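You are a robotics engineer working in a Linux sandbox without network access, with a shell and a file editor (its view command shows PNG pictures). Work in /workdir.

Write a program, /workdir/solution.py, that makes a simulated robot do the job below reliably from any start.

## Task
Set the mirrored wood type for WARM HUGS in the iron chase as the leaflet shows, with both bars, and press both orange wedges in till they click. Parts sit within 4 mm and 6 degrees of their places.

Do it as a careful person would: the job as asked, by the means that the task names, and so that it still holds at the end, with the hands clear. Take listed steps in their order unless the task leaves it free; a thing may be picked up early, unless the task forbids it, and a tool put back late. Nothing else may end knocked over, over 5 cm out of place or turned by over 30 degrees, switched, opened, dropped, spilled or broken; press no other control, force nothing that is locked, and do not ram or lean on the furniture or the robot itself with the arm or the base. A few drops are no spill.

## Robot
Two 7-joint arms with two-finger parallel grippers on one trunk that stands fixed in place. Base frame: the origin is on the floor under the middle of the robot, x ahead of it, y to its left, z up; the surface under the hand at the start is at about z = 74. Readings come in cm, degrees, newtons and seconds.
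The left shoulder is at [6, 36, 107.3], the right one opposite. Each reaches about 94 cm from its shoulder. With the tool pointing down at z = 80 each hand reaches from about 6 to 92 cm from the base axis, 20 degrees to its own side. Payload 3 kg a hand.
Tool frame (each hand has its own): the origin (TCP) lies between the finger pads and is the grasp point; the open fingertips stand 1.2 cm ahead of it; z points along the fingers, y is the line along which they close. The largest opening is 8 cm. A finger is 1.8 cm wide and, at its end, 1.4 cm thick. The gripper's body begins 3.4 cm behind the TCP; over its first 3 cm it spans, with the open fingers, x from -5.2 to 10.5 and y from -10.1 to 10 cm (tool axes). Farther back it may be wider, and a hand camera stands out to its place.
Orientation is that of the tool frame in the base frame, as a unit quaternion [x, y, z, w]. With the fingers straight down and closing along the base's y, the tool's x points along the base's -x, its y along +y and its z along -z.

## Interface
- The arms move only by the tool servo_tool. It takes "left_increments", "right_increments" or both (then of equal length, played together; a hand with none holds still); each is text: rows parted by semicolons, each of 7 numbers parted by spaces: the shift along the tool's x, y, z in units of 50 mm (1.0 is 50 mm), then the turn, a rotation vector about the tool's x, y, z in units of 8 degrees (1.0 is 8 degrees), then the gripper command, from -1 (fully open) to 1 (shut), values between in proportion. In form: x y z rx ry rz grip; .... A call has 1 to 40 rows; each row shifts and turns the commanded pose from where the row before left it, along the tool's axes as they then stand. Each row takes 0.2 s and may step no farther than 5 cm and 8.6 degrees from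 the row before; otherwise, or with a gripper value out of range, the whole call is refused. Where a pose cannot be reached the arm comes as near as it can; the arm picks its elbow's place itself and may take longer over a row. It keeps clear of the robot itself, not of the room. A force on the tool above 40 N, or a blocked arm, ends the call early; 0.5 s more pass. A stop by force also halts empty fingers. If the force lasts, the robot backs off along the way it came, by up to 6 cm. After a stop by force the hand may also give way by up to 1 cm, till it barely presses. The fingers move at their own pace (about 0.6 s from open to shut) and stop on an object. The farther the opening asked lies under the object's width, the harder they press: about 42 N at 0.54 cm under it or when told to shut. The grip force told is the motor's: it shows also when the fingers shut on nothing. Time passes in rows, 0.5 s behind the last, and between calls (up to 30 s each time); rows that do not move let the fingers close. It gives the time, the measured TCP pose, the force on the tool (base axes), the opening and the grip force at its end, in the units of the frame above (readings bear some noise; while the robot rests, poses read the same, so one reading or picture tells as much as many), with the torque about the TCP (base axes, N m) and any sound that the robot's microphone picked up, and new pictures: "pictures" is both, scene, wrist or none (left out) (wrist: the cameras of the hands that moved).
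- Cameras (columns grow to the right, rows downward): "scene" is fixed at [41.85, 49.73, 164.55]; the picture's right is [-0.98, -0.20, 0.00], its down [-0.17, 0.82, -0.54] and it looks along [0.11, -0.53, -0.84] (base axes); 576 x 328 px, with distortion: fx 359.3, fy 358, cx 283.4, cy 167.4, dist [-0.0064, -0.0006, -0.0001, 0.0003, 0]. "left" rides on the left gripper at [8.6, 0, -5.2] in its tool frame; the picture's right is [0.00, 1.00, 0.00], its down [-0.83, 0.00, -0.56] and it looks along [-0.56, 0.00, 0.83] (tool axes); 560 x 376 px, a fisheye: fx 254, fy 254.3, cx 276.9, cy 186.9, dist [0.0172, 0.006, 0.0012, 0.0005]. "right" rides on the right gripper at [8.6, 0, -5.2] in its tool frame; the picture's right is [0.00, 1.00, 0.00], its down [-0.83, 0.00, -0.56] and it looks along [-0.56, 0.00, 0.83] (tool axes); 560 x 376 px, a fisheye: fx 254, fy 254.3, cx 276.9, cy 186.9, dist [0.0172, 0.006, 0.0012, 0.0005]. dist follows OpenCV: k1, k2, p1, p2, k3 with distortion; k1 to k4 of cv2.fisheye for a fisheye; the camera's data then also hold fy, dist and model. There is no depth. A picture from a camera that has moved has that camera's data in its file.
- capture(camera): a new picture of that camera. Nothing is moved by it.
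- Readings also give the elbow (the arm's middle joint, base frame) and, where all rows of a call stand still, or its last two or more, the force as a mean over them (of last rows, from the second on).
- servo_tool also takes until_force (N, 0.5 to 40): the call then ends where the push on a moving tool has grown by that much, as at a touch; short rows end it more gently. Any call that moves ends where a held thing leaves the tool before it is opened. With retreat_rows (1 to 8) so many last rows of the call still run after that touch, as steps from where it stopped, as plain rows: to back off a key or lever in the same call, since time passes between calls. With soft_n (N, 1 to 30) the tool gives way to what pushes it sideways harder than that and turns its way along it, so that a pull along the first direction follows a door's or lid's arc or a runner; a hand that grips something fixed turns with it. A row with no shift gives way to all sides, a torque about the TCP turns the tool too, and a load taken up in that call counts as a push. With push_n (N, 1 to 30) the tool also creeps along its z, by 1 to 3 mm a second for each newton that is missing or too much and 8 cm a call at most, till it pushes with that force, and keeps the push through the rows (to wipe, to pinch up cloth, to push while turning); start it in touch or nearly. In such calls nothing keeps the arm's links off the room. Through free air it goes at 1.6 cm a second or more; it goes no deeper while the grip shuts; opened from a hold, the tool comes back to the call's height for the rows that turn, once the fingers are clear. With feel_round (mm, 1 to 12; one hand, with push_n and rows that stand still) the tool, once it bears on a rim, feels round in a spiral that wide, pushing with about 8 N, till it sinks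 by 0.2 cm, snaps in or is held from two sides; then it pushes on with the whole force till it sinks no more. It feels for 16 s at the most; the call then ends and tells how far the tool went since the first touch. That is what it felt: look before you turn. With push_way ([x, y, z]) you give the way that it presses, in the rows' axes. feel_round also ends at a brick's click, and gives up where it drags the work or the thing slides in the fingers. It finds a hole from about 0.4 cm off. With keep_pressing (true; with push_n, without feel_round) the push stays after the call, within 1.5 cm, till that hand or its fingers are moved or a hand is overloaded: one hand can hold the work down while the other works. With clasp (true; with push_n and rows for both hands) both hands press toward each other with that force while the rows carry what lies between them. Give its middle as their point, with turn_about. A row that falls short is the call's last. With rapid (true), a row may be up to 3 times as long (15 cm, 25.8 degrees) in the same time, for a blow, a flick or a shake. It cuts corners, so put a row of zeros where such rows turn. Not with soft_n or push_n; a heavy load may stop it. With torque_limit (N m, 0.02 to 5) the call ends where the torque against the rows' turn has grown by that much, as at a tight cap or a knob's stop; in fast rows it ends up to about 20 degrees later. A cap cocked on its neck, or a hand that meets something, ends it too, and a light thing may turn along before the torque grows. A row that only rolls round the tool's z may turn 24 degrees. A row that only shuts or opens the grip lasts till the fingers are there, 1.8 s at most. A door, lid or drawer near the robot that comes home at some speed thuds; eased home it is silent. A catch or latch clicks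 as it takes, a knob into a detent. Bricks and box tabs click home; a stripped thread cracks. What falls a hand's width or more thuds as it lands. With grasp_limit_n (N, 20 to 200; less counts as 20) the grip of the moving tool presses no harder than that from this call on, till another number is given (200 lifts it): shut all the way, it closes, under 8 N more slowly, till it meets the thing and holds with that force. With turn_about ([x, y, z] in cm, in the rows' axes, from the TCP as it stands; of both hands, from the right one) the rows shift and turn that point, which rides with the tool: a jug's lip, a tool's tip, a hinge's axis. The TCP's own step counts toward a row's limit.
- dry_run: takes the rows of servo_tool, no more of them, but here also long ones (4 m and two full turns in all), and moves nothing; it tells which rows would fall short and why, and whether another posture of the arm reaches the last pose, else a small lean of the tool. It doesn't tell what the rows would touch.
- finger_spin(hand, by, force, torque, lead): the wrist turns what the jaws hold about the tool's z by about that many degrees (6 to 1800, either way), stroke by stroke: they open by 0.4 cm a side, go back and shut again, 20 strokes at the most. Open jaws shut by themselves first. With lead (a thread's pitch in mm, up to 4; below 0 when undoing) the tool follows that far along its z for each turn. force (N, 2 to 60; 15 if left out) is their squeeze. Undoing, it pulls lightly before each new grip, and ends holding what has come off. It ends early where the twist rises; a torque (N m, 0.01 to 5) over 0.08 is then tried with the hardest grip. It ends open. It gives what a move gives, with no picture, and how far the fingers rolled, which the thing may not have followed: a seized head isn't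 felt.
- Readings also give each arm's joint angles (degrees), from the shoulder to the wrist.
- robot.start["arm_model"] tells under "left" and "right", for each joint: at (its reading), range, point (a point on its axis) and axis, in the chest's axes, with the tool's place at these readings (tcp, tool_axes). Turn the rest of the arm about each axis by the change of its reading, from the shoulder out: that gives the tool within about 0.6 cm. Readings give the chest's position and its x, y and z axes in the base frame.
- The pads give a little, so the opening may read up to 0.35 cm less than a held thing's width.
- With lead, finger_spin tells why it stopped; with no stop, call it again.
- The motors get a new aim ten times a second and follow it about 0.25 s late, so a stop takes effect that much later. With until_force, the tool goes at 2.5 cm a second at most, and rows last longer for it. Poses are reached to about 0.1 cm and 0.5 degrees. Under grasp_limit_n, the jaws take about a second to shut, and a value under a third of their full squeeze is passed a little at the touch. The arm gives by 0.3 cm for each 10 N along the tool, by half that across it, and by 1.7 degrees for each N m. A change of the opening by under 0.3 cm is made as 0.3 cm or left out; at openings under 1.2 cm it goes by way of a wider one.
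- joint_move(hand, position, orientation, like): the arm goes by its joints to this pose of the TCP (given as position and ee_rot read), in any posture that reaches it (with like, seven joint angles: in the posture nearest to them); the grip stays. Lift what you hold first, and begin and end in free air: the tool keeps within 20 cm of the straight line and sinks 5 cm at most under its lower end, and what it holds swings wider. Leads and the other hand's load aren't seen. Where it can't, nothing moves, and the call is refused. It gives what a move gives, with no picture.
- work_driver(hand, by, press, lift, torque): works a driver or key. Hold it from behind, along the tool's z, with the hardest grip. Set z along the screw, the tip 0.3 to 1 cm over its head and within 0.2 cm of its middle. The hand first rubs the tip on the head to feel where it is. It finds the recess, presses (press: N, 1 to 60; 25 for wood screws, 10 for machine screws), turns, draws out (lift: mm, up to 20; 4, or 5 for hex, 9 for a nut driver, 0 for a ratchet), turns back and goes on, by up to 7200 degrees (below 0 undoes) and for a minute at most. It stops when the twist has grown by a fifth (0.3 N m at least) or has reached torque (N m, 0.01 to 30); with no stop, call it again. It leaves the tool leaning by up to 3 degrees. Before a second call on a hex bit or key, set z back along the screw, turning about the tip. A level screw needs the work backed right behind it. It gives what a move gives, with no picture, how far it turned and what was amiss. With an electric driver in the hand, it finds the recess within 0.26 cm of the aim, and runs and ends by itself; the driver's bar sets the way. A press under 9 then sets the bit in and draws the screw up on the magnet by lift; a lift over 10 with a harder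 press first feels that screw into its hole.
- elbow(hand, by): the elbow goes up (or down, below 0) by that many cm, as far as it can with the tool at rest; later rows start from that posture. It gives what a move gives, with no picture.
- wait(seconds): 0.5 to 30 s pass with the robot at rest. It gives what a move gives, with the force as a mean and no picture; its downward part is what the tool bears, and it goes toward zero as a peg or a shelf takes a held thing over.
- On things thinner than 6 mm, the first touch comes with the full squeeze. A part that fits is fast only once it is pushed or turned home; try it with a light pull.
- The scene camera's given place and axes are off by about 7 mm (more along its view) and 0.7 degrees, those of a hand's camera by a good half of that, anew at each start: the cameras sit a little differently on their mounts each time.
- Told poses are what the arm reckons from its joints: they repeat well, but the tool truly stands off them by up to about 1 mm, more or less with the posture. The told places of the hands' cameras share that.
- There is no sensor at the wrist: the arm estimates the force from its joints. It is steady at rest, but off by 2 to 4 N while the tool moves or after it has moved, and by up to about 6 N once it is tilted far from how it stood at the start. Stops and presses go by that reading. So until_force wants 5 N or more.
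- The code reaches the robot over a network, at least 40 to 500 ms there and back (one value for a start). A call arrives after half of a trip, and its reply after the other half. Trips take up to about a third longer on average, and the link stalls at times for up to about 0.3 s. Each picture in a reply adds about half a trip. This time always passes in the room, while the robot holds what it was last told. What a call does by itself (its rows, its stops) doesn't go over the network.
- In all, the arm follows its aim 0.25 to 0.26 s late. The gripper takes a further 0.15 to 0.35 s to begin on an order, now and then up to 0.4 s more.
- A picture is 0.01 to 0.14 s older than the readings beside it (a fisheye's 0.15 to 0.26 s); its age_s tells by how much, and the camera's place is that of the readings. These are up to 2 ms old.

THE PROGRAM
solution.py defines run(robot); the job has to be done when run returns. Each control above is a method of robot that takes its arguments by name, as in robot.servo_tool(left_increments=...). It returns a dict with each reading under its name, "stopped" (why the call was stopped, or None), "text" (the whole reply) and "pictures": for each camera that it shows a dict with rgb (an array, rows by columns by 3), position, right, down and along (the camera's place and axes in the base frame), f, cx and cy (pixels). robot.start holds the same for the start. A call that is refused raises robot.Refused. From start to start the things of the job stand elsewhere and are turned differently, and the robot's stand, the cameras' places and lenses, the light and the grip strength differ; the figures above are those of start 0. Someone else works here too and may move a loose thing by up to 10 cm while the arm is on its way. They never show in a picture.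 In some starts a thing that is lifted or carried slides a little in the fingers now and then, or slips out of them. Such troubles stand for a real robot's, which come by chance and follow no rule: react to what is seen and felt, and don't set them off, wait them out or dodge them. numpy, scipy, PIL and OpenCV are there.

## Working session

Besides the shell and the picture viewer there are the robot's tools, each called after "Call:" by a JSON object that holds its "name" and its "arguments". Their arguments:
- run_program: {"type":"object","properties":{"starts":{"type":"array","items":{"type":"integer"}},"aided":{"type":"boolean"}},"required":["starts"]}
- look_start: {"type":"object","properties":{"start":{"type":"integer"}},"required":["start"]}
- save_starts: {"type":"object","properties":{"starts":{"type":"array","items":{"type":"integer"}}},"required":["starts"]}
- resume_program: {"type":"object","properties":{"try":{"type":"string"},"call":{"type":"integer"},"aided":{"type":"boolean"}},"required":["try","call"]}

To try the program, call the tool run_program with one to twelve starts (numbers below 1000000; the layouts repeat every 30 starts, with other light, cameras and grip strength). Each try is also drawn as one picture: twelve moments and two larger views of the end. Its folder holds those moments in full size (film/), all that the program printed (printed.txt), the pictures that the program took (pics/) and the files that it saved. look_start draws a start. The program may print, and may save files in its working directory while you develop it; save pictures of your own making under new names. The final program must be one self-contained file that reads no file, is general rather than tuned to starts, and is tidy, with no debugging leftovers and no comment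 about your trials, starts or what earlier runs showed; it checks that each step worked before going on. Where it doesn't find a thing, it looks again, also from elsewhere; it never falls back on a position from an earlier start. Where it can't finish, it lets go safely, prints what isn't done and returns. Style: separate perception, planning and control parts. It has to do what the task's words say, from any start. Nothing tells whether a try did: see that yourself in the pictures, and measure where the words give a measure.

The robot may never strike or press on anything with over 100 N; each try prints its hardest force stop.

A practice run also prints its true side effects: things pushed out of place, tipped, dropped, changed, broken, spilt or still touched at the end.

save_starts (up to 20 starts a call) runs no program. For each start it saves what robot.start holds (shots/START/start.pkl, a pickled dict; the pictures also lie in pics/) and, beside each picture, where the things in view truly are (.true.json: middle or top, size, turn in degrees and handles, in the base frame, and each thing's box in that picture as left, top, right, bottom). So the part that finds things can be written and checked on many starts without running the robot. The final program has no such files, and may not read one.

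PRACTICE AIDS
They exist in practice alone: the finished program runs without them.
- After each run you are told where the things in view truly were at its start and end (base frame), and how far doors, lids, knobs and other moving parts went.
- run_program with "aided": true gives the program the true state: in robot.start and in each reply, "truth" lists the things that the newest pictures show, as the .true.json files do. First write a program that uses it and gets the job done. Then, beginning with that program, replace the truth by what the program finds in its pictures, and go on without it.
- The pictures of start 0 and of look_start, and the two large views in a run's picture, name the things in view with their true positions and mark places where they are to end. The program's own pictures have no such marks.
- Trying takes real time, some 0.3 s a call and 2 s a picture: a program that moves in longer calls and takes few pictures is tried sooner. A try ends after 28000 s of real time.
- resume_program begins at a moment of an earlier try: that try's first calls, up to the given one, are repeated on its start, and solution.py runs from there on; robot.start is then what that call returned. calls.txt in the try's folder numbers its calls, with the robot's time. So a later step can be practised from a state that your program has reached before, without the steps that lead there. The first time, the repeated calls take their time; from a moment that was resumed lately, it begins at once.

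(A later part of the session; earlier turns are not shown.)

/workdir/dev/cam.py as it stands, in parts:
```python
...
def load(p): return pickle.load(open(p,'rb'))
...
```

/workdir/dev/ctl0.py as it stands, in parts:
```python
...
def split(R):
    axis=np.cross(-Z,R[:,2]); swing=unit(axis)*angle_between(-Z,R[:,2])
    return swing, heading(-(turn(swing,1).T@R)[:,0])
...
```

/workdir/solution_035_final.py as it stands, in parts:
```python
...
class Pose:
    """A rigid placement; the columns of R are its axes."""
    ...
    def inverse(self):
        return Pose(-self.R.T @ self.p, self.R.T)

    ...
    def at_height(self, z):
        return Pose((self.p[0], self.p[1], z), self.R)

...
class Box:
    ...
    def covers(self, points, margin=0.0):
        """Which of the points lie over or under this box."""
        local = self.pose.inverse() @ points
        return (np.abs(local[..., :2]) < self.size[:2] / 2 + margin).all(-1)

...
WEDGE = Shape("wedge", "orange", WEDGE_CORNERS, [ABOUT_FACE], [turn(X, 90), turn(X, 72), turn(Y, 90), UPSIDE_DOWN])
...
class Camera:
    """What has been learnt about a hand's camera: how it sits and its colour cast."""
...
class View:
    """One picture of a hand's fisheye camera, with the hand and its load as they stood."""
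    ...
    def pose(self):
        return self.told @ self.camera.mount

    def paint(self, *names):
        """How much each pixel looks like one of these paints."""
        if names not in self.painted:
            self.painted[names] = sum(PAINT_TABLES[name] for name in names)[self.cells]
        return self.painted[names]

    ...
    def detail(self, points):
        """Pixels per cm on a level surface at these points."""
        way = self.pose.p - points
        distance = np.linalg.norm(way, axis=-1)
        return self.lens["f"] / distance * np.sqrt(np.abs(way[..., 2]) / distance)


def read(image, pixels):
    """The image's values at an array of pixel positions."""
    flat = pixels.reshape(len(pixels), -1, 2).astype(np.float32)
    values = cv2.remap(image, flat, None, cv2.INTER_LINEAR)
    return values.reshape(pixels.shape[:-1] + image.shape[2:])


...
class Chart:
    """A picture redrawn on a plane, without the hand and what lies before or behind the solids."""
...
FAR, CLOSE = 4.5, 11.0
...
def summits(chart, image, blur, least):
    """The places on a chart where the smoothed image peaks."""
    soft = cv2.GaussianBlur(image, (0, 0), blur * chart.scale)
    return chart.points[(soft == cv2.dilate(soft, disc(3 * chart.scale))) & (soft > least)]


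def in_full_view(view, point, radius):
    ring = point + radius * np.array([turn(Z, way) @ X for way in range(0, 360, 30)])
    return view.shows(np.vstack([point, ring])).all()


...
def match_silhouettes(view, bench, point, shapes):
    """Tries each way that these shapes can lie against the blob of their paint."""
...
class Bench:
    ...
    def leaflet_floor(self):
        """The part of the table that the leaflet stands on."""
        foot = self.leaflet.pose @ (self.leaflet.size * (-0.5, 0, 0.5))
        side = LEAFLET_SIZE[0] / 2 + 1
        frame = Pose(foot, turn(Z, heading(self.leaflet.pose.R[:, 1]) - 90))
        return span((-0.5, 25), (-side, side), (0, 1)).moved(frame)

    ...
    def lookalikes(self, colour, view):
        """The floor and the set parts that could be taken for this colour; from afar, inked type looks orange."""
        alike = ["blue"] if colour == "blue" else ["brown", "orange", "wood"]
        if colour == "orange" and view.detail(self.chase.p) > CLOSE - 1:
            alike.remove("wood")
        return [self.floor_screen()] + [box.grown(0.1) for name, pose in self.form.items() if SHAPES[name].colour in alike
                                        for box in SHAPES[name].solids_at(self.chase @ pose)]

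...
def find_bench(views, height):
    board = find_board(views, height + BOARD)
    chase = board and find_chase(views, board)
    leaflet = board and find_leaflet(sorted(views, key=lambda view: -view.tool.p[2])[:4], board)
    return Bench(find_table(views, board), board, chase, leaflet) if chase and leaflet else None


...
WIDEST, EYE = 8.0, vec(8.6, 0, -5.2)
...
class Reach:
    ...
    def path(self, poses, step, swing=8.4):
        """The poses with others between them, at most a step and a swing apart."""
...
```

View /workdir/tmp/a.png

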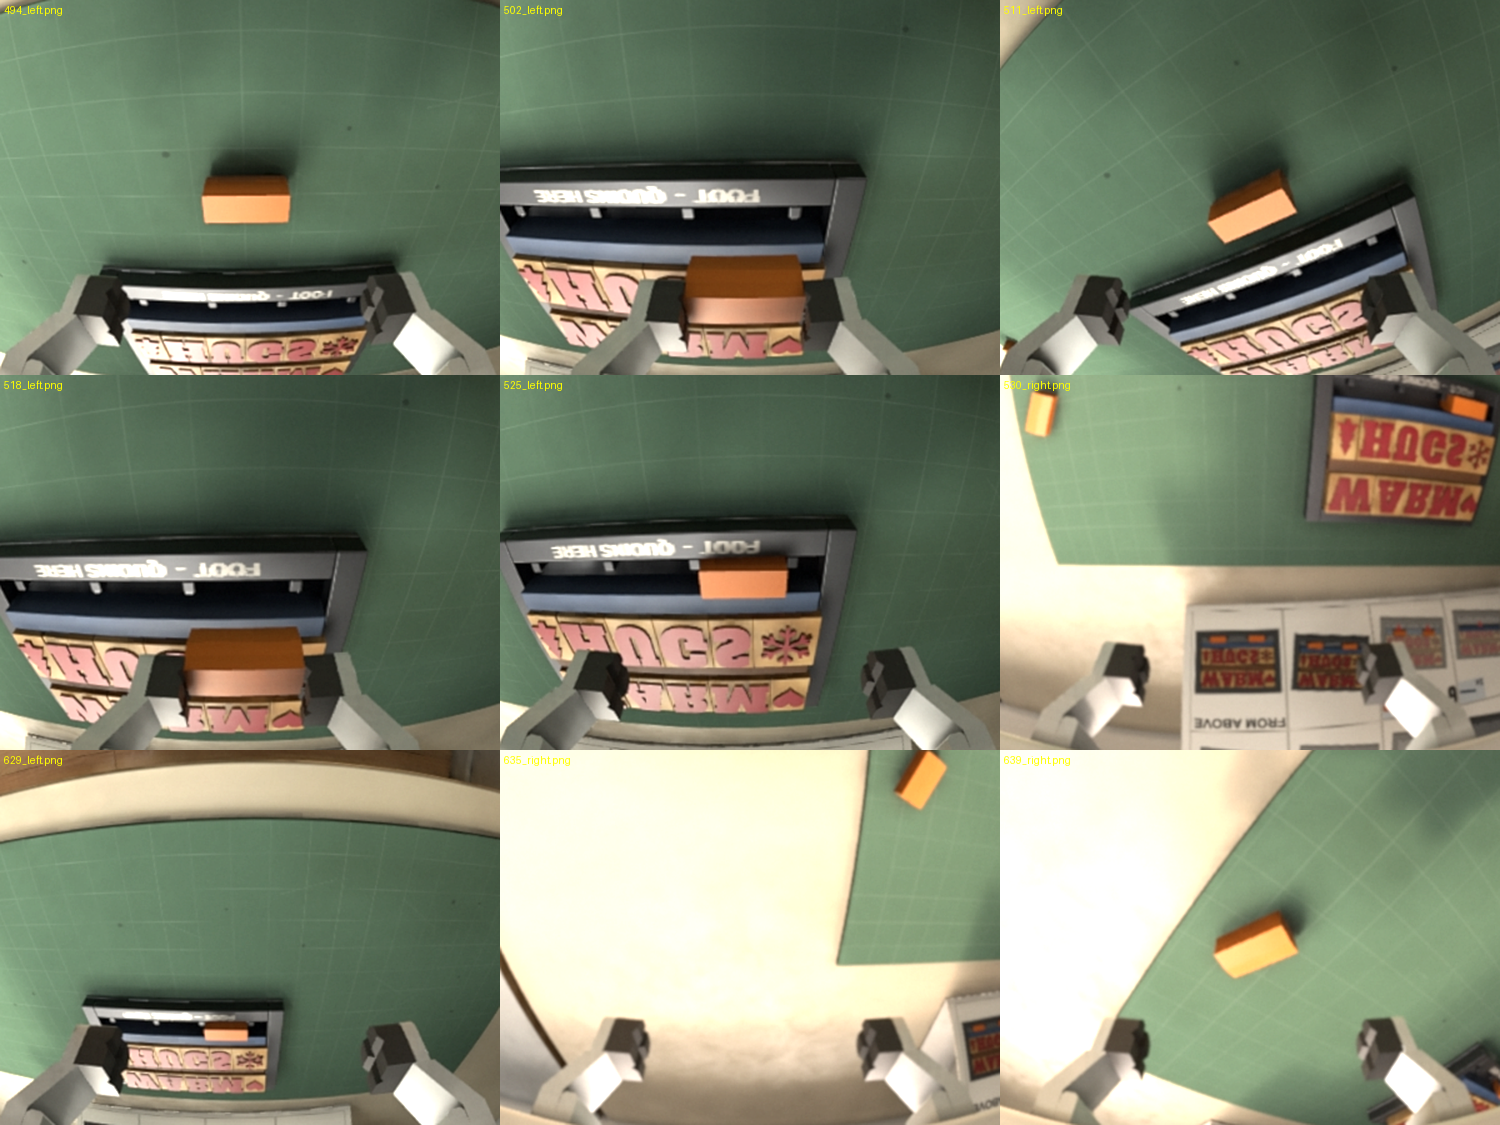

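```bash
cd /workdir && cat src/30_view.py
```

```text
# =============================================================================
# Perception
# =============================================================================

# Each paint runs along a line of (log red/green, log blue/green), from glare to deep shade.
PAINTS = {
    "ink": [(0.24, -0.06), (1.2, 0.0)],
    "wood": [(0.17, -0.34), (0.26, -0.58), (0.31, -0.9)],
    "brown": [(0.28, -0.27), (0.43, -0.5)],
    "orange": [(0.53, -0.55), (0.6, -0.8), (0.68, -1.3)],
    "blue": [(-0.1, 0.13), (-0.35, 0.33)],
    "green": [(-0.14, -0.15), (-0.22, -0.22), (-0.3, -0.26)],
    "table": [(0.06, -0.14), (0.12, -0.23)],
    "iron": [(-0.01, 0.02), (0.02, -0.03)],
}
# The paints that a thing of each colour shows in, with its edges, glare and shade.
SURFACES = {"wood": ("wood", "brown", "ink"), "brown": ("brown", "orange", "wood", "ink"),
            "orange": ("orange", "brown", "ink"), "blue": ("blue",), "iron": ("iron", "table")}
CHROMA = np.arange(-1.6, 1.6, 0.02)
CONTRAST = np.array([[0.33, 0.34, 0.33], [1.2, -1.2, 0], [0.4, 0.4, -0.8]], np.float32)


def paint_tables():
    """For every chromaticity, how likely it is to be each of the paints."""
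    grid = np.stack(np.meshgrid(CHROMA, CHROMA, indexing="ij"), -1)
    distance = {}
    for name, line in PAINTS.items():
        stops = np.vstack([np.linspace(a, b, 25) for a, b in zip(line, line[1:])])
        distance[name] = ((grid[:, :, None] - stops) ** 2).sum(-1).min(-1)
    nearest = np.min(list(distance.values()), axis=0)
    odds = {name: np.exp((nearest - d) / (2 * 0.05 ** 2)) for name, d in distance.items()}
    total = sum(odds.values())
    return {name: (value / total).astype(np.float32) for name, value in odds.items()}


PAINT_TABLES = paint_tables()


class Camera:
    """What has been learnt about a hand's camera: how it sits and its colour cast."""

    def __init__(self):
        self.mount, self.green, self.cast = Pose(), None, None

    def balance(self, chroma):
        """Reads the cast off the board, which is the least red of the large things in the first picture."""
        if self.green is None:
            self.green = np.median(chroma[chroma[:, 0] < np.percentile(chroma[:, 0], 6) + 0.13], axis=0)
            self.cast = self.green - PAINTS["green"][1]
        board = chroma[(chroma < self.green + (0.1, 0.17)).all(-1)]
        if len(board) > 8000:
            self.cast = np.median(board, axis=0) - PAINTS["green"][1]
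        return self.cast


class View:
    """One picture of a hand's fisheye camera, with the hand and its load as they stood."""

    def __init__(self, picture, camera, tool, opening, load=()):
        self.lens, self.camera, self.tool = picture, camera, tool
        self.hand = [box.moved(tool) for box in finger_solids(opening) + [PALM]]
        self.load = [box.moved(tool) for box in load]
        left, _, right = np.linalg.svd(np.array([picture[k] for k in ("right", "down", "along")]).T)
        self.told = Pose(picture["position"], left @ right)
        raw = picture["rgb"].astype(np.float32)
        soft = np.log(cv2.GaussianBlur(raw, (0, 0), 1.0) + 4)
        chroma = soft[..., [0, 2]] - soft[..., [1]]
        cast = camera.balance(chroma[raw[..., 1] > 25])
        cells = (chroma - cast - CHROMA[0]) / (CHROMA[1] - CHROMA[0])
        self.cells = tuple(np.moveaxis(np.clip(np.rint(cells), 0, len(CHROMA) - 1), -1, 0).astype(int))
        self.rgb = cv2.GaussianBlur(raw, (0, 0), 0.6) * np.exp(-np.insert(cast, 1, 0)).astype(np.float32)
        self.redness = self.rgb @ np.float32([1, -2, 1])
        self.ink = np.clip(self.redness / (self.rgb.mean(-1) + 30) + 0.06, 0, None)
        self.painted = {}

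    @property
    def pose(self):
        return self.told @ self.camera.mount

    def paint(self, *names):
        """How much each pixel looks like one of these paints."""
        if names not in self.painted:
            self.painted[names] = sum(PAINT_TABLES[name] for name in names)[self.cells]
        return self.painted[names]

    def surface(self, colour):
        """How much each pixel looks like a thing of this colour; the fringes of inked type are no wedge."""
        if colour not in self.painted:
            self.painted[colour] = self.paint(*SURFACES[colour])
            if colour == "orange":
                core = cv2.erode((self.paint("orange", "brown") > 0.4).astype(np.uint8), disc(7))
                self.painted[colour] = self.painted[colour] * cv2.dilate(core, disc(13))
        return self.painted[colour]

    def project(self, points):
        local, k = self.pose.inverse() @ points, self.lens["dist"]
        radius = np.hypot(local[..., 0], local[..., 1]) + 1e-12
        t = np.arctan2(radius, local[..., 2])
        t2 = t * t
        scale = t * (1 + t2 * (k[0] + t2 * (k[1] + t2 * (k[2] + t2 * k[3])))) / radius
        return (local[..., :2] * scale[..., None] * (self.lens["f"], self.lens["fy"])
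                + (self.lens["cx"], self.lens["cy"]))

    def shows(self, points, solids=()):
        """Which points are in the picture and hidden neither by the hand nor by the solids."""
        pixels, (rows, columns) = self.project(points), self.ink.shape
        seen = np.linalg.norm(pixels - (self.lens["cx"], self.lens["cy"]), axis=-1) < columns / 2 - 12
        seen &= (pixels[..., 1] > 4) & (pixels[..., 1] < rows - 5)
        eye = self.pose.p
        for box in (*self.hand, *solids):
            seen[seen] = ~box.blocks(eye, points[seen])
        return seen

    def toward(self, point, z):
        """The place at this height that the picture shows where it shows the point."""
        eye = self.pose.p
        return eye + (point - eye) * (z - eye[2]) / (point[2] - eye[2])

    def detail(self, points):
        """Pixels per cm on a level surface at these points."""
        way = self.pose.p - points
        distance = np.linalg.norm(way, axis=-1)
        return self.lens["f"] / distance * np.sqrt(np.abs(way[..., 2]) / distance)


def read(image, pixels):
    """The image's values at an array of pixel positions."""
    flat = pixels.reshape(len(pixels), -1, 2).astype(np.float32)
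    values = cv2.remap(image, flat, None, cv2.INTER_LINEAR)
    return values.reshape(pixels.shape[:-1] + image.shape[2:])


def grid_on(plane, half, scale):
    """Points on a pose's x-y plane, this many to the cm, indexed by x and then y."""
    ticks = [np.arange(-int(h * scale), int(h * scale) + 1) / scale for h in np.broadcast_to(half, 2)]
    x, y = np.meshgrid(*ticks, indexing="ij")
    return plane @ np.stack([x, y, np.zeros_like(x)], -1)


class Chart:
    """A picture redrawn on a plane, without the hand and what lies before or behind the solids."""

    def __init__(self, view, plane, half, scale, solids=()):
        self.scale = scale
        self.points = grid_on(plane, half, scale)
        self.pixels = view.project(self.points)
        coarse = view.shows(self.points[::2, ::2])
        beyond = 2 * self.points[::2, ::2] - view.pose.p
        for box in solids:
            coarse[coarse] = ~box.blocks(view.pose.p, beyond[coarse])
        self.open = coarse.repeat(2, 0).repeat(2, 1)[:len(self.points), :self.points.shape[1]]

    def __call__(self, image):
        return read(image, self.pixels) * self.open


def disc(diameter):
    return cv2.getStructuringElement(cv2.MORPH_ELLIPSE, (int(diameter) | 1,) * 2)


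def patches(mask, opening):
    """The connected parts of a mask once thinner things are removed, largest first."""
    mask = cv2.morphologyEx(mask.astype(np.uint8), cv2.MORPH_OPEN, disc(opening))
    count, labels, stats, _ = cv2.connectedComponentsWithStats(mask)
    order = sorted(range(1, count), key=lambda i: -stats[i, cv2.CC_STAT_AREA])
    return [labels == i for i in order[:25]]


def rectangle_round(points):
    """The smallest level rectangle round the points, with its y along the longer side."""
    middle, sides, angle = cv2.minAreaRect(points[:, :2].astype(np.float32))
    angle = wrap(angle + (90 if sides[0] > sides[1] else 0), 180)
    return Pose((*middle, points[0, 2]), turn(Z, angle)), sorted(sides)


def correlation(a, b, weight):
    """The weighted correlation of two arrays over their last axis."""
    total = weight.sum(-1, keepdims=True) + 1e-9
    a, b = (v - (v * weight).sum(-1, keepdims=True) / total for v in (a, b))
    return (a * b * weight).sum(-1) / np.sqrt((a * a * weight).sum(-1) * (b * b * weight).sum(-1) + 1e-9)


# --- Fitting a model's edges to a picture ------------------------------------

class Evidence:
    """Edge points found in a picture, each a measure of the model's shift across it."""

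    def __init__(self, points, slopes, offsets, weights):
        self.points, self.slopes, self.offsets, self.weights = points, slopes, offsets, weights

    def rows(self, centre):
        """How a shift and a turn about the centre move each edge, in pixels."""
        return np.hstack([self.slopes, np.cross(self.points - centre, self.slopes)])

    def support(self):
        """The share of the visible edges that lie where the model has them."""
        return float((self.weights * np.exp(-0.5 * (self.offsets / 1.2) ** 2)).sum()
                     / max(len(self.weights), 15))


def find_edges(view, pose, edges, reach, solids, kind, colour=None):
    """Searches across the visible edges of a "solid", of its "rim" only, or round a "face".

    Without a colour the face is one of ink.
    """
    points = pose @ edges[:, :3]
    way, first, second = (edges[:, i:i + 3] @ pose.R.T for i in (3, 6, 9))
    ray = unit(view.pose.p - points)
    facing = np.stack([(ray * first).sum(1), (ray * second).sum(1)])
    rim = (facing.max(0) > 0) & (facing.min(0) <= 0)
    seen = {"solid": rim | (facing.min(0) > 0.15), "rim": rim, "face": facing[0] > 0.2}[kind] & view.shows(points, solids)
    if not seen.any():
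        return Evidence(points[:0], points[:0], np.zeros(0), np.zeros(0))
    outward = (second if kind == "face" else first + second)[seen]
    points, way, rim = points[seen], way[seen], rim[seen]
    moved = view.project(points + np.vstack([np.zeros(3), np.eye(3) * 1e-3])[:, None])
    pixels, slope = moved[0], np.moveaxis(moved[1:] - moved[0], 0, -1) / 1e-3
    along = unit(np.einsum("nij,nj->ni", slope, way))
    across = along[:, ::-1] * (1, -1)
    across *= np.sign(np.einsum("ni,nij,nj->n", across, slope, outward) + 1e-9)[:, None]

    steps = np.arange(-reach - 3, reach + 3.1, 0.5)
    strip = (pixels[:, None, None] + steps[:, None, None] * across[:, None, None]
             + vec(-1.5, 0, 1.5)[:, None] * along[:, None, None])
    if colour:
        rgb, member = read(view.rgb, strip).mean(2), read(view.surface(colour), strip).mean(2)
        change = np.linalg.norm((rgb[:, 7:-3] - rgb[:, 3:-7]) @ CONTRAST.T, axis=2)
        strength = change / (rgb.mean((1, 2))[:, None] + 20)
        inside, outside = member[:, :-10], member[:, 10:]
        bounded = np.where(rim[:, None], np.clip(inside - outside, 0, 1), inside * outside)
        trust = 0.1 + 0.9 * (inside if kind == "face" else bounded)
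    else:
        ink = read(view.ink, strip).mean(2)
        strength, trust = np.clip(ink[:, 3:-7] - ink[:, 7:-3], 0, None) * 1.5, np.ones((len(ink), 1))
    steps, every = steps[5:-5], np.arange(len(points))
    merit = np.sqrt(strength) * trust * np.exp(-0.5 * (steps / (0.6 * reach)) ** 2)
    peak = (strength[:, 1:-1] >= strength[:, :-2]) & (strength[:, 1:-1] > strength[:, 2:])
    best = (merit[:, 1:-1] * peak).argmax(1) + 1
    before, at, after = (strength[every, best + i] for i in (-1, 0, 1))
    offsets = steps[best] + np.clip(0.25 * (before - after) / (before - 2 * at + after - 1e-9), -0.25, 0.25)
    weights = np.clip(at / 0.12, 0, 1) * np.broadcast_to(trust, strength.shape)[every, best] * peak.any(1)
    return Evidence(points, np.einsum("ni,nij->nj", across, slope), offsets, weights)


def solve(rows, offsets, weights, reach, stiffness, slack):
    """The robust least-squares step, held by a prior that would like it to be slack."""
    step = np.zeros(rows.shape[1])
    for scale in (1.0, 0.5, 0.3, 0.3):
        robust = weights / (1 + ((offsets - rows @ step) / (scale * reach)) ** 2) ** 2
        step = np.linalg.solve((rows.T * robust) @ rows + stiffness,
                               (rows.T * robust) @ offsets + stiffness @ slack)
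    return step


class Prior:
    """Where a thing is expected, and how surely along and about the given axes."""

    def __init__(self, pose, shift, tilt, axes=np.eye(3)):
        self.pose = pose
        frame = np.kron(np.eye(2), axes)
        self.stiffness = frame @ np.diag(np.r_[shift, np.radians(tilt)] ** -2.0) @ frame.T

    def slack(self, pose):
        return np.r_[self.pose.p - pose.p, np.radians(turn_vector(self.pose.R @ pose.R.T))]


def fit(gather, prior, reaches, start=None):
    """Moves a model until its edges lie on the picture's; gives its pose and support."""
    pose = start or prior.pose
    for reach in reaches:
        found = gather(pose, reach)
        rows = np.vstack([e.rows(pose.p) for e in found])
        offsets, weights = (np.concatenate([getattr(e, k) for e in found]) for k in ("offsets", "weights"))
        pose = pose.nudged(solve(rows, offsets, weights, reach, prior.stiffness, prior.slack(pose)))
    return pose, float(np.mean([e.support() for e in gather(pose, 2)]))


CHASE_RIM = solid_edges(corners((2 * OUTER[0], 2 * OUTER[1], RAIL + BED)) + (RAIL - BED) / 2 * Z)[::2]


def lengthwise(views, shape, pose, solids):
    """The shift along a bar that brings its ends onto those of the stripe of paint."""
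    ticks, shifts = np.arange(-160, 161) / 10, np.arange(-40, 41) / 10
    scores = -2 * np.abs(shifts)
    for view in views:
        eye = pose.inverse() @ view.pose.p
        axis = 1 + np.abs(eye[1:]).argmax()
        face = np.eye(3)[axis] * np.sign(eye[axis]) * shape.size[axis] / 2
        rays = shape.vertices - eye
        shadow = eye[0] + rays[:, 0] * (face[axis] - eye[axis]) / rays[:, axis]
        points = pose @ (face + np.outer(ticks, X))
        painted = read(view.paint(shape.colour, "ink"), view.project(points)[None])[0]
        beyond = np.abs(ticks - shifts[:, None] - (shadow.max() + shadow.min()) / 2) - np.ptp(shadow) / 2
        scores += (-np.sign(beyond) * (beyond < 2)) @ ((painted - 0.5) * view.shows(points, solids))
    return pose.R[:, 0] * shifts[scores.argmax()]


def fit_part(views, shape, prior, solids, reaches=(8, 5, 3, 2, 2), start=None):
    def gather(pose, reach):
        hiding = solids + shape.solids_at(pose)[1:]
        return ([find_edges(view, pose, shape.edges, reach, hiding, "solid", shape.colour) for view in views]
                + [find_edges(view, pose, shape.outline, reach, solids, "face") for view in views
                   if shape.loops and pose.R[:, 2] @ unit(view.pose.p - pose.p) > 0.3])
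    return fit(gather, prior, reaches, start)


def fit_resting(view, shape, guess, shift, tilt, solids):
    """A bar's long edges say nothing of where its ends are, so these are looked for apart."""
    pose, support = fit_part([view], shape, Prior(guess, shift, tilt), solids)
    if shape.kind != "bar":
        return pose, support
    centred = pose.shifted(lengthwise([view], shape, pose, solids))
    return fit_part([view], shape, Prior(centred, shift, tilt), solids, (4, 3, 2))


def chase_edges(view, chase, reach, solids):
    """Far from the fit only the chase's rim against the board is unmistakable."""
    if reach > 4:
        return find_edges(view, chase, CHASE_RIM, reach, solids, "rim", "iron")
    return find_edges(view, chase, CHASE_EDGES, reach, solids, "face", "iron")


def fit_chase(view, chase, solids):
    """The best of the fits from where the chase was and from round about; a shadow can mislead one.

    A picture in which the side rails are all but hidden does not move it sideways.
    """
    slopes = np.abs(chase_edges(view, chase, 2, solids).slopes @ chase.R)
    sideways = 0.5 if (slopes[:, 1] > slopes[:, 0]).sum() > 20 else 0.01
    prior = Prior(chase, (0.5, sideways, 0.03), (0.1, 0.1, 3), chase.R)

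    def fitted(shift, reaches):
        return fit(lambda pose, reach: [chase_edges(view, pose, reach, solids)], prior, reaches, chase.shifted(shift))

    def matched_points(result):
        pose, support = result
        return support * len(chase_edges(view, pose, 2, solids).points)

    fine = (4, 3, 2, 2)
    stayed = fitted(0, fine)
    shifts = [way * step for way in (X, Y) for step in (-0.5, -0.25, 0.25, 0.5)]
    moved = max([fitted(0, (16, 10, 6, *fine))] + [fitted(shift, fine) for shift in shifts], key=matched_points)
    return moved if matched_points(moved) > matched_points(stayed) + 6 else stayed


def calibrate(views, chase, height_doubt):
    """Fits a camera's mount together with the chase that its views show."""
    camera = views[0].camera
    prior = Prior(chase, (2, 2, height_doubt), (0.02, 0.02, 10))
    mount_prior = Prior(Pose(), (0.3, 0.3, 0.3), (0.35, 0.35, 0.35))
    stiffness = np.zeros((12, 12))
    stiffness[:6, :6], stiffness[6:, 6:] = prior.stiffness, mount_prior.stiffness
    for reach in (24, 16, 10, 6, 4, 3, 2, 2):
        found = [chase_edges(view, chase, reach, []) for view in views]
        rows = np.vstack([np.hstack([e.rows(chase.p), -e.rows(view.pose.p) @ np.kron(np.eye(2), view.told.R)])
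                          for e, view in zip(found, views)])
        offsets, weights = (np.concatenate([getattr(e, k) for e in found]) for k in ("offsets", "weights"))
        slack = np.r_[prior.slack(chase), mount_prior.slack(camera.mount)]
        step = solve(rows, offsets, weights * 0.2, reach, stiffness, slack)
        chase, camera.mount = chase.nudged(step[:6]), camera.mount.nudged(step[6:])
    return chase, float(np.mean([e.support() for e in found]))
```

```bash
cd /workdir && cat src/32_parts.py; cat dev/lib.py; cat runs/035_start3004/pics/530_right.json
```

```text
# --- Finding the parts -------------------------------------------------------

GLYPH_SCALE, GLYPH_HALF = 8, 2.5
GLYPH_YAWS = np.arange(0, 360, 6)
GLYPH_DISC = np.linalg.norm(grid_on(Pose(), GLYPH_HALF, GLYPH_SCALE), axis=-1) < GLYPH_HALF
SLOPES = [turn(turn(Z, way) @ X, 20) for way in range(0, 360, 45)]
TUMBLES = Rotation.from_quat(np.random.default_rng(0).normal(size=(1200, 4))).as_matrix()
FAR, CLOSE = 4.5, 11.0
LEAST_SCORE = {"block": 0.62, "wedge": 0.55, "bar": 0.45}


def stamp(shape, yaw, half, scale, blur):
    """A block's inked face as a chart on that face would show it."""
    count, fine = 2 * int(half * scale) + 1, 4
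    image = np.zeros((count * fine,) * 2, np.uint8)
    loops = [(loop @ turn(Z, -yaw)[:2, :2])[:, ::-1] * scale * fine + (count * fine - 1) / 2
             for loop in shape.loops]
    cv2.fillPoly(image, [np.rint(loop * 16).astype(np.int32) for loop in loops], 1, shift=4)
    image = cv2.resize(image.astype(np.float32), (count, count), interpolation=cv2.INTER_AREA)
    return cv2.GaussianBlur(image, (0, 0), blur * scale)


def standardised(rows):
    return unit(rows - rows.mean(-1, keepdims=True)).astype(np.float32)


STAMPS = standardised(np.array([stamp(shape, yaw, GLYPH_HALF, GLYPH_SCALE, 0.12)[GLYPH_DISC]
                                for shape in BLOCKS.values() for yaw in GLYPH_YAWS]))


def by_score(guess):
    return -guess[0]


class Sighting:
    """A part in a picture: for each shape it might have, scores and poses, the best first."""

    def __init__(self, guesses, detail=0.0, doubt=0.15):
        guesses = {shape: sorted(found, key=by_score) for shape, found in guesses.items()}
        self.shape = max(guesses, key=lambda shape: guesses[shape][0][0])
        self.score, self.pose = guesses[self.shape][0]
        self.guesses = {shape: found for shape, found in guesses.items() if found[0][0] > self.score - doubt}
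        self.detail, self.name = detail, None

    def fallen(self):
        return self.shape.kind == "block" and self.pose.R[2, 2] < 0.5

    def worth(self):
        return min(self.detail, CLOSE) * self.score ** 2

    def solids(self):
        return self.shape.solids_at(self.pose)

    def overlaps(self, other):
        near = np.linalg.norm(self.pose.p - other.pose.p) < 1.8
        return near or gap(self.solids(), other.solids()) < -0.7


def summits(chart, image, blur, least):
    """The places on a chart where the smoothed image peaks."""
    soft = cv2.GaussianBlur(image, (0, 0), blur * chart.scale)
    return chart.points[(soft == cv2.dilate(soft, disc(3 * chart.scale))) & (soft > least)]


def in_full_view(view, point, radius):
    ring = point + radius * np.array([turn(Z, way) @ X for way in range(0, 360, 30)])
    return view.shows(np.vstack([point, ring])).all()


def grade(match):
    """Spreads out correlations, as the letters' bold faces differ only in their slits."""
    return 1 - 0.9 * np.sqrt(np.clip(1 - match, 0, 1))


def match_glyphs(view, plane, known):
    """For each block, the turns at which its glyph matches the ink near the plane's origin."""
    chart = Chart(view, plane, GLYPH_HALF + 1, GLYPH_SCALE, known)
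    windows = sliding_window_view(chart(view.ink), GLYPH_DISC.shape)
    matches = standardised(windows[:, :, GLYPH_DISC].reshape(-1, STAMPS.shape[1])) @ STAMPS.T
    places = grid_on(Pose(), 1, GLYPH_SCALE).reshape(-1, 3) - (BODY / 2 + RELIEF) * Z
    scores, spots = (a.reshape(len(BLOCKS), -1) for a in (grade(matches.max(0)), matches.argmax(0)))
    guesses = {}
    for shape, score, spot in zip(BLOCKS.values(), scores, spots):
        peaks = (score >= np.roll(score, 1)) & (score > np.roll(score, -1)) & (score > score.max() - 0.1)
        guesses[shape] = [(float(score[i]), plane @ Pose(places[spot[i]], turn(Z, GLYPH_YAWS[i])))
                          for i in np.union1d(np.flatnonzero(peaks), [score.argmax()])]
    return Sighting(guesses)


class Blob:
    """The paint round a point, seen along the ray, to compare a part's silhouette with."""

    def __init__(self, view, point, colour, bench=None):
        ray = unit(point - view.pose.p)
        side = unit(np.cross(ray, X))
        self.plane = Pose(point, np.column_stack([side, np.cross(ray, side), ray]))
        self.chart = Chart(view, self.plane, 3.5, 10, bench.lookalikes(colour, view) if bench else ())
        self.eye = self.plane.inverse() @ view.pose.p
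        painted = self.chart(view.surface(colour))
        labels = cv2.connectedComponents((painted > 0.3).astype(np.uint8))[1]
        self.body = painted * np.isin(labels, labels[np.linalg.norm(self.chart.points - point, axis=-1) < 1.2])
        self.ink = self.chart(view.paint("ink")) * (colour == "wood")
        self.open = self.chart.open & ((painted > 0.5) | view.shows(self.chart.points, bench.hiding() if bench else ()))
        self.middle = np.average(self.chart.points, (0, 1), self.body + 1e-9)

    def drawn(self, points):
        rays = self.plane.inverse() @ points - self.eye
        flat = (self.eye - rays * self.eye[2] / rays[:, 2:])[:, 1::-1]
        return np.rint((flat * self.chart.scale + len(self.body) // 2) * 16).astype(np.int32)

    def cover(self, shape, pose):
        body, ink = np.zeros_like(self.body), np.zeros_like(self.body)
        cv2.fillConvexPoly(body, cv2.convexHull(self.drawn(pose @ shape.vertices)), 1, shift=4)
        body *= self.open
        shared = (body * self.body).sum()
        if shape.loops and pose.R[:, 2] @ self.plane.R[:, 2] < -0.1:
            face = np.insert(shape.loops[0], 2, BODY / 2 + RELIEF, axis=1)
            cv2.fillPoly(ink, [self.drawn(pose @ face)], 1, shift=4)
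        stained = 0.7 * (np.abs(ink - self.ink) * body).sum()
        return float((shared - stained) / (body.sum() + self.body.sum() - shared + 1))


def match_silhouettes(view, bench, point, shapes):
    """Tries each way that these shapes can lie against the blob of their paint."""
    blob = Blob(view, point, shapes[0].colour, bench)
    ground, guesses = bench.ground(blob.middle), {}
    for shape in shapes:
        guesses[shape] = []
        for stance in shape.stances[1:] if shape.loops else shape.stances:
            place = view.toward(blob.middle, shape.resting(point, stance, ground).p[2])
            poses = [Pose(place, turn(Z, yaw) @ stance) for yaw in range(0, 360, 12)]
            scores = np.array([blob.cover(shape, pose) for pose in poses])
            best = scores.argmax()
            guesses[shape] += [(scores[i], poses[i]) for i in (best, best - len(poses) // 2)]
    return Sighting(guesses)


def sight_block(view, bench, point, missing):
    """A block by its glyph, level or leaning, or else a missing one that has fallen over."""
    face = view.toward(point, bench.ground(point) + BODY + RELIEF)
    faces = bench.form_faces()
    found = match_glyphs(view, Pose(face), faces)
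    if 0.4 < found.score < 0.82 and bench.uneven(face, 3.5):
        leaning = max((match_glyphs(view, Pose(face + 0.2 * Z, R), faces) for R in SLOPES), key=lambda s: s.score)
        found = leaning if leaning.score > found.score + 0.03 else found
    if found.score > 0.64:
        return [found]
    return [match_silhouettes(view, bench, point, missing)] if missing else []


def sight_bar(view, bench, shape, chart):
    """The longest stripe of the bar's paint with other colours on both sides of it."""
    painted, seen = chart(view.paint(shape.colour)), chart.open.astype(np.float32)
    if painted.sum() < 8 * chart.scale ** 2:
        return []
    score, pose = -1, None
    for yaw in range(0, 180, 6):
        core, near, far = (rectangle_filter(vec(*half), yaw, chart.scale, 10.5)
                           for half in ((7.5, 0.6), (8.2, 1.5), (9.5, 2.6)))
        inside, around = (cv2.filter2D(painted, -1, k / k.sum()) for k in (core, far - near))
        shown = cv2.filter2D(seen, -1, core / core.sum())
        scores = (inside - 1.5 * around) / np.maximum(shown, 0.7) ** 0.5
        if scores.max() > score:
            score, pose = float(scores.max()), Pose(chart.points.reshape(-1, 3)[scores.argmax()], turn(Z, yaw))
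    poses = [shape.resting(pose.p, pose.R @ stance, bench.ground(pose.p)) for stance in shape.stances]
    return [Sighting({shape: [(score, Pose(view.toward(pose.p, p.p[2]), p.R)) for p in poses]})]


def likeness(view, shape, pose, support, bench=None):
    """How well a fitted part explains the picture, from 0 to about 1."""
    if shape.loops and pose.R[:, 2] @ unit(view.pose.p - pose.p) > 0.3 and pose.R[2, 2] > 0.5:
        chart = Chart(view, pose @ Pose((0, 0, BODY / 2 + RELIEF)), 2.2, 20)
        face = (np.abs(grid_on(Pose(), 2.2, 20)[..., :2]) < shape.size[:2] / 2 + 0.05).all(-1) & chart.open
        match = correlation(*(a.ravel() for a in (chart(view.ink), stamp(shape, 0, 2.2, 20, 0.075), face)))
        return 0.3 * support + 0.7 * float(grade(match)) + 0.1
    if shape.kind == "bar":
        return support
    return 0.7 * support + 0.3 * Blob(view, pose.p, shape.colour, bench).cover(shape, pose)


def measure(view, bench, shape, guess):
    """Fits a part as it lies level and, where the ground is uneven, as it leans."""
    hiding = bench.hiding()
    level = shape.resting(guess.p, shape.levelled(guess.R), bench.ground(guess.p))
    level = Pose(view.toward(guess.p, level.p[2]), level.R)
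    pose, support = fit_resting(view, shape, level, (0.6, 0.6, 0.02), (0.1, 0.1, 8), hiding)
    best = (likeness(view, shape, pose, support, bench), pose)
    if bench.uneven(np.vstack([pose.p, pose @ shape.vertices]), 0.8):
        pose, _ = fit_resting(view, shape, guess, (0.6, 0.6, 0.4), (12, 12, 8), hiding)
        sink = bench.headroom(shape, pose)
        pose = Pose(view.toward(pose.p, pose.p[2] - sink), pose.R) if abs(sink) < 0.6 else pose
        pose, support = fit_part([view], shape, Prior(pose, (0.3, 0.3, 0.08), (4, 4, 4)), hiding, (4, 3, 2))
        score, points = likeness(view, shape, pose, support, bench), pose @ shape.vertices
        if score > best[0] + 0.03 and points[:, 2].min() > min(map(bench.ground, points)) - 0.25:
            best = (score, pose)
    return best


def tumbled_guesses(views, bench, shape, point):
    """Of all the ways a part can be turned, those whose silhouettes fit the views best."""
    for _ in range(2):
        blobs = [Blob(view, point, shape.colour, bench) for view in views]
        rays = [unit(blob.middle - view.pose.p) for blob, view in zip(blobs, views)]
        across = [np.eye(3) - np.outer(ray, ray) for ray in rays]
        misses = sum(matrix @ (blob.middle - point) for matrix, blob in zip(across, blobs))
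        point = point + np.linalg.solve(sum(across) + 0.02 * np.eye(3), misses)
    poses = [Pose(point - sunk * Z, R) for sunk in (0, 0.5) for R in TUMBLES]
    return sorted(poses, key=lambda pose: -sum(blob.cover(shape, pose) for blob in blobs))[:12]


def triangulate(views, bench, shape, guess):
    """Fits a part to views from different sides, which also tell how high it lies and how it leans."""
    hiding = bench.hiding()
    ground = [bench.table, bench.board, *bench.chase_solids(), *(box.grown((-0.3, -0.3, 0)) for box in bench.form_solids())]

    def refined(pose, shift, tilt):
        pose, support = fit_part(views, shape, Prior(pose, shift, tilt), hiding, (4, 3, 2))
        clearance = gap(shape.solids_at(pose), ground)
        unlikely = 0.5 * (clearance < -0.4) + 0.15 * (clearance > 0.6)
        return np.mean([likeness(view, shape, pose, support, bench) for view in views]) - unlikely, pose

    score, pose = refined(guess, (0.3, 0.3, 0.02), (0.1, 0.1, 8))
    best = (score + 0.03, pose)
    starts = [Pose(views[0].toward(guess.p, guess.p[2] + rise), guess.R @ turn(X, roll))
              for rise in (0, -0.8, 0.8, 1.6, 2.4) for roll in ((0, 45, 90, 135) if shape.kind == "bar" else [0])]
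    if shape.kind != "bar" and score < 0.8:
        starts += tumbled_guesses(views, bench, shape, guess.p)
    for pose in starts:
        pose, _ = fit_part(views, shape, Prior(pose, (0.8, 0.8, 0.8), (15, 15, 15)), hiding, (14, 9, 5, 3))
        if shape.kind == "bar":
            pose = pose.shifted(lengthwise(views, shape, pose, hiding))
        best = min(best, refined(pose, (0.3, 0.3, 0.3), (8, 8, 8)), key=by_score)
    return best


def head_up(view, shape, pose):
    """Of the two ways round that a nearly symmetric block can stand, the likelier one."""
    if not shape.bare_spot or pose.R[2, 2] < 0.5:
        return pose
    spot = Pose((*shape.bare_spot, BODY / 2 + RELIEF))
    return min((pose @ Pose(R=twin) for twin in shape.twins),
               key=lambda way: read(view.redness, view.project(grid_on(way @ spot, 0.04, 50))).mean())


def examine(view, bench, sighting):
    """The sighting with its likeliest guesses fitted to the picture."""
    ranked = sorted(((score, shape, pose) for shape, found in sighting.guesses.items() for score, pose in found),
                    key=by_score)
    guesses = {}
    for _, shape, pose in ranked[:10]:
        score, pose = measure(view, bench, shape, pose)
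        guesses.setdefault(shape, []).append((score, head_up(view, shape, pose)))
    return Sighting(guesses, sighting.detail, 0.15 if sighting.fallen() else 0.05)


def sight_parts(view, bench, shapes, missing):
    """What the picture shows of the loose parts, measured where they are close."""
    def table_chart(masks):
        chart = Chart(view, bench.table.pose.at_height(bench.height + 2), bench.table.size[:2] / 2, 3, masks)
        chart.open &= (view.detail(chart.points) > FAR) & ~bench.leaflet_floor().covers(chart.points)
        return chart

    charts = {colour: table_chart(bench.lookalikes(colour, view)) for colour in {shape.colour for shape in shapes}}
    found = [s for shape in shapes if shape.kind == "bar" for s in sight_bar(view, bench, shape, charts[shape.colour])]
    if chart := charts.get("orange"):
        found += [match_silhouettes(view, bench, point, [WEDGE])
                  for point in summits(chart, chart(view.paint("orange")), 0.8, 0.25) if in_full_view(view, point, 2)]
    if chart := charts.get("wood"):
        inked = table_chart(bench.form_faces())(view.paint("ink"))
        wooden = inked + chart(0.4 * view.paint("brown") + 0.3 * view.paint("wood"))
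        found += [s for point in summits(chart, wooden, 1, 0.15) if in_full_view(view, point, 2.3)
                  for s in sight_block(view, bench, point, missing)]
    kept = []
    for sighting in sorted(found, key=lambda s: 0.3 * s.fallen() - s.score):
        if sighting.score > 0.45 and not any(sighting.overlaps(other) for other in kept):
            sighting.detail = float(view.detail(sighting.pose.p))
            sighting = examine(view, bench, sighting) if sighting.detail > CLOSE else sighting
            if sighting.score > LEAST_SCORE[sighting.shape.kind] - 0.25 * (sighting.shape is WEDGE):
                kept.append(sighting)
    return kept


def measure_held(view, shape, held):
    """The held part's pose in the tool's axes, where it may have slid or pivoted, and its likeness."""
    sink = 0.02 if shape.kind == "bar" else 0.3
    prior = Prior(view.tool @ held, (0.4, 0.04, sink), (0.5, 8, 0.5), view.tool.R)
    slides = [(0, 0, 0), (0, 0.5, 0), (0.7, 0, 0), (-0.7, 0, 0), (0, 0, 15), (0, 0, -15)]
    best = (0, held)
    for x, z, pivot in slides:
        start = view.tool @ Pose((x, 0, z), turn(Y, pivot)) @ held
        pose, support = fit_part([view], shape, prior, [], (14, 9, 5, 3, 2, 2), start)
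        local = view.tool.inverse() @ pose
        score = likeness(view, shape, pose, support) - misturn(local.R, held.R) / 300
        best = min(best, (score, local), key=by_score)
        if best[0] > 0.9:
            break
    return best


import glob,pickle,sys,time,os
sys.path.insert(0,'/workdir/dev')
DRILL_ON=0; DRILL_KINDS=None
for _f in sorted(glob.glob('/workdir/src/*.py')): exec(compile(open(_f).read(),_f,'exec'))
from cam import load,save
np.set_printoptions(suppress=True,linewidth=200,precision=2)
def getview(f,cams):
    d=load(f); pic,p,R,T=d[:4]; op=d[4] if len(d)>4 else 8
    side='left' if 'left' in f.split('/')[-1] else 'right'
    tool=Pose(p,R); v=make_view(pic,cams[side],tool,op); v.truth=T; return v
def alltruth(s):
    T={}
    for t in [t for f in glob.glob(f'/workdir/runs/011_start{s}/survey*.pkl') for t in load(f)[3]]:
        T[t['name']+(str(round(t['centre'][0]/2))+str(round(t['centre'][1]/2)) if 'wedge' in t['name'] else '')]=t
    return T
def draw(v,items,scale=2,gain=1.4):
    im=cv2.resize(np.clip(v.lens['rgb']*gain,0,255).astype(np.uint8),None,fx=scale,fy=scale,interpolation=cv2.INTER_CUBIC)
    for P,c in items:
        for q in v.project(P).reshape(-1,2): cv2.circle(im,tuple(np.round((q+.5)*scale-.5).astype(int).tolist()),1,c,-1)
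    return im
TN={'heart block':'heart','snowflake block':'snowflake','fir block':'fir','brown reglet bar':'reglet','blue foot stick':'foot stick',**{f'letter {c.lower()} block':c for c in 'MRAWSGUH'}}
def getcams(s):
    cams={'left':Camera(),'right':Camera()}
    for k in cams:
        f=f'/workdir/tmp/mount_{s}_{k}.pkl'
        if os.path.exists(f): cams[k].mount=Pose(*load(f))
    return cams
def crop(v,p,items,r=60,scale=3,gain=1.4):
    im=draw(v,items,scale,gain); c=((v.project(p)+.5)*scale).astype(int); im=np.pad(im,((r*scale,)*2,(r*scale,)*2,(0,0)))
    c=np.clip(c,0,[im.shape[1]-2*r*scale,im.shape[0]-2*r*scale])
    return im[c[1]:c[1]+2*r*scale,c[0]:c[0]+2*r*scale].copy()
def sheet(tiles,n):
    tiles=list(tiles); tiles+=[tiles[0]*0]*(-len(tiles)%n)
    return np.vstack([np.hstack(tiles[i:i+n]) for i in range(0,len(tiles),n)])
def getbench(s):
    cams=getcams(s)
    V=[getview(f,cams) for f in sorted(glob.glob(f'/workdir/runs/011_start{s}/survey*.pkl'))]
    b=find_board(V,74.6); return cams,V,Bench(find_table(V,b),b,find_chase(V,b),find_leaflet(V[2:4],b))

def restore(run,n):
    f=glob.glob(f'/workdir/runs/{run}/v{n:03d}_*.pkl')[0]; pic,p,R,T,op,m,S=load(f)
    cam=Camera(); cam.mount=Pose(*m); tool=Pose(p,R); v=make_view(pic,cam,tool,op); v.truth=T; v.opening=op
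    if not S: return v,None
    bx=lambda k: Box(Pose(*S[k][:2]),S[k][2])
    B=Bench(bx('table'),bx('board'),Pose(*S['chase']),bx('leaflet')); B.form={n:Pose(*q) for n,q in S['form'].items()}; B.in_hand=S['hand']
    for name,sh,p,R,sc,de in S['loose']:
        s=Sighting({SHAPES[sh]:[(sc,Pose(p,R))]},de); s.name=name; B.sightings.append(s)
    if S.get('held'): v.held=Pose(*S['held']); v.load=SHAPES[B.in_hand].solids_at(tool@v.held) if B.in_hand else []
    return v,B
def edgepts(v,pose,edges,solids=()):
    P=pose@edges[:,:3]; ray=unit(v.pose.p-P); f=np.maximum((ray*(edges[:,6:9]@pose.R.T)).sum(1),(ray*(edges[:,9:12]@pose.R.T)).sum(1))
    return P[(f>0)&v.shows(P,solids)]
def nviews(run): return len(glob.glob(f'/workdir/runs/{run}/v*.pkl'))

import json
from PIL import Image
def plain(run,name,cam,op,ref):
    """A view from a final build's picture; ref is a debug view of the same camera and start."""
    f=glob.glob(f'/workdir/runs/{run}/pics/{name}_*.png')[0]; pic=json.load(open(f[:-4]+'.json')); pic['rgb']=np.array(Image.open(f).convert('RGB'))
    l,_,r=np.linalg.svd(np.array([pic[k] for k in ('right','down','along')]).T)
    tool=Pose(pic['position'],l@r)@(ref.tool.inverse()@ref.told).inverse()
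    return make_view(pic,cam,tool,op)
def make_view(pic,cam,tool,op):
    return View(pic,cam,tool,op) if 'PALM' in globals() else View(pic,cam,tool,hand_solids(tool,op))
{"position": [55.33, -10.92, 99.72], "right": [0.0003, 1.0, 0.0029], "down": [0.8279, -0.0018, 0.5608], "along": [0.5608, 0.0021, -0.8279], "f": 254.0, "cx": 276.9, "cy": 186.9, "fy": 254.3, "dist": [0.0172, 0.006, 0.0012, 0.0005], "model": "fisheye", "age_s": 0.198}
```

```bash
cd /workdir && cat > dev/plainrun.py <<'EOF'
exec(open('/workdir/dev/lib.py').read())
EYE_R=np.array([[0,1,0],[-0.829,0,-0.559],[-0.559,0,0.829]]).T
def plainviews(run,op=8):
    cams={'left':Camera(),'right':Camera()}; out={}
    for f in sorted(glob.glob(f'/workdir/runs/{run}/pics/*_*.png')):
        n,side=os.path.basename(f)[:-4].split('_')
        if side=='scene' or int(n)==0: continue
        out[int(n)]=(f,cams[side])
    return out
def pv(entry,op=8):
    f,cam=entry; pic=json.load(open(f[:-4]+'.json')); pic['rgb']=np.array(Image.open(f).convert('RGB'))
    l,_,r=np.linalg.svd(np.array([pic[k] for k in ('right','down','along')]).T)
    l2,_,r2=np.linalg.svd(EYE_R)
    tool=Pose(pic['position'],l@r)@Pose(EYE,l2@r2).inverse()
    return View(pic,cam,tool,op)
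EOF
cat > tmp/t1.py <<'EOF'
exec(open('/workdir/dev/plainrun.py').read())
E=plainviews('035_start3004'); ids=sorted(E); print(ids[:32])
V={n:pv(E[n]) for n in ids[:26]}
B=find_bench([V[n] for n in ids[:4]+ids[18:26]],74.0)
print(B.board.pose.p,B.board.size,B.chase.p, B.table.pose.p,B.table.size)
for n in ids[:4]+ids[18:26]+[i for i in ids if 530<=i<=639]:
    v=V.get(n) or pv(E[n])
    chart=Chart(v,B.table.pose.at_height(B.height+2),B.table.size[:2]/2,3,B.lookalikes('orange',v))
    chart.open&=(v.detail(chart.points)>FAR)&~B.leaflet_floor().covers(chart.points)
    out=[]
    for p in summits(chart,chart(v.paint('orange')),0.8,0.12):
        soft=cv2.GaussianBlur(chart(v.paint('orange')),(0,0),2.4); val=soft.ravel()[np.linalg.norm(chart.points-p,axis=-1).argmin()]
        out.append(f"{p[:2]} pk{val:.2f} d{v.detail(p):.1f} full{int(in_full_view(v,p,2))} s{match_silhouettes(v,B,p,[WEDGE]).score:.2f}")
    print(n,E[n][0][-9:-4],v.tool.p,out)
EOF
python tmp/t1.py
```

```text
[5, 7, 11, 13, 18, 20, 23, 25, 28, 30, 33, 42, 44, 47, 49, 52, 54, 57, 59, 62, 64, 67, 72, 74, 76, 79, 83, 91, 101, 105, 113, 122]
[55.5  3.  74.3] [35.5 71.5  0.6] [60.5  2.5 75. ] [63.12  3.   69.  ] [ 56.25 101.5   10.  ]
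5 _left [39.94 22.01 97.91] ['[44.46 11.  ] pk0.24 d7.3 full1 s0.87']
7 _left [ 60.01  21.98 102.95] []
11 right [ 40.26 -21.98  97.77] ['[45.12  9.  ] pk0.78 d4.6 full1 s0.84']
13 right [ 60.2  -21.97 102.8 ] ['[47.46  9.33] pk0.71 d4.8 full0 s0.75']
59 right [41.69 -8.6  92.71] ['[45.46  9.67] pk0.81 d6.9 full1 s0.85', '[ 53.79 -26.67] pk0.21 d5.7 full1 s0.33']
62 right [ 41.68 -30.65  92.8 ] ['[ 53.79 -28.67] pk0.15 d7.1 full1 s0.15']
64 right [ 63.74 -34.77  93.66] []
67 right [ 63.79 -10.64  94.82] []
72 _left [41.46 15.24 93.03] ['[43.79 10.33] pk0.20 d9.4 full1 s0.89']
74 _left [41.5  37.3  92.85] ['[45.12 11.33] pk0.72 d5.5 full1 s0.83']
76 _left [63.47 41.26 93.84] []
79 _left [63.48 17.22 94.99] []
530 right [ 63.94 -10.91  94.54] ['[56.12  8.  ] pk0.66 d7.4 full1 s0.77']
535 _left [63.77 17.04 94.84] ['[55.46  6.67] pk0.57 d9.3 full1 s0.80']
540 right [41.95 -8.8  92.9 ] ['[ 53.79 -26.67] pk0.15 d5.8 full1 s0.00', '[56.12  7.67] pk0.76 d5.6 full1 s0.81']
545 _left [41.61 15.03 92.94] ['[55.79  7.  ] pk0.30 d6.4 full1 s0.85']
550 right [ 64.   -34.93  93.79] []
555 _left [63.74 40.98 94.  ] []
561 right [ 41.86 -30.96  92.71] []
566 _left [41.73 36.99 93.  ] []
571 right [59.64 -6.88 92.7 ] ['[ 55.46 -26.33] pk0.13 d7.4 full1 s0.54', '[56.12  7.67] pk0.69 d8.6 full1 s0.76']
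576 _left [59.35 21.16 93.1 ] ['[55.79  6.33] pk0.42 d8.4 full1 s0.81']
581 right [37.65 -4.81 90.71] ['[ 53.12 -26.33] pk0.18 d4.8 full1 s0.18', '[55.79  6.  ] pk0.41 d5.5 full0 s0.80']
586 _left [37.22 19.09 90.93] ['[56.12  7.67] pk0.26 d5.3 full0 s0.77']
591 right [ 59.67 -30.88  91.73] []
597 _left [59.42 45.05 92.08] []
602 right [ 37.51 -26.77  90.79] ['[ 53.46 -28.33] pk0.16 d6.4 full1 s0.00']
607 _left [37.29 41.08 90.99] []
614 right [ 64.42 -16.91  90.68] ['[56.46  6.33] pk0.60 d6.7 full0 s0.85', '[60.12 10.  ] pk0.20 d5.8 full0 s0.59', '[64.79  9.67] pk0.12 d5.6 full1 s0.64']
619 _left [63.99 10.99 90.78] ['[55.12  7.  ] pk0.58 d12.4 full1 s0.83']
624 right [ 42.32 -14.81  88.91] ['[ 53.46 -27.  ] pk0.19 d6.8 full1 s0.18', '[56.12  7.67] pk0.81 d4.9 full1 s0.50']
629 _left [42.04  8.97 89.03] ['[55.79  7.33] pk0.44 d7.0 full1 s0.83']
635 right [ 64.43 -40.87  89.85] ['[ 56.79 -30.  ] pk0.64 d10.8 full1 s0.69']
639 right [ 56.4  -29.49  81.92] ['[ 55.46 -30.  ] pk0.28 d17.2 full1 s0.48']
```

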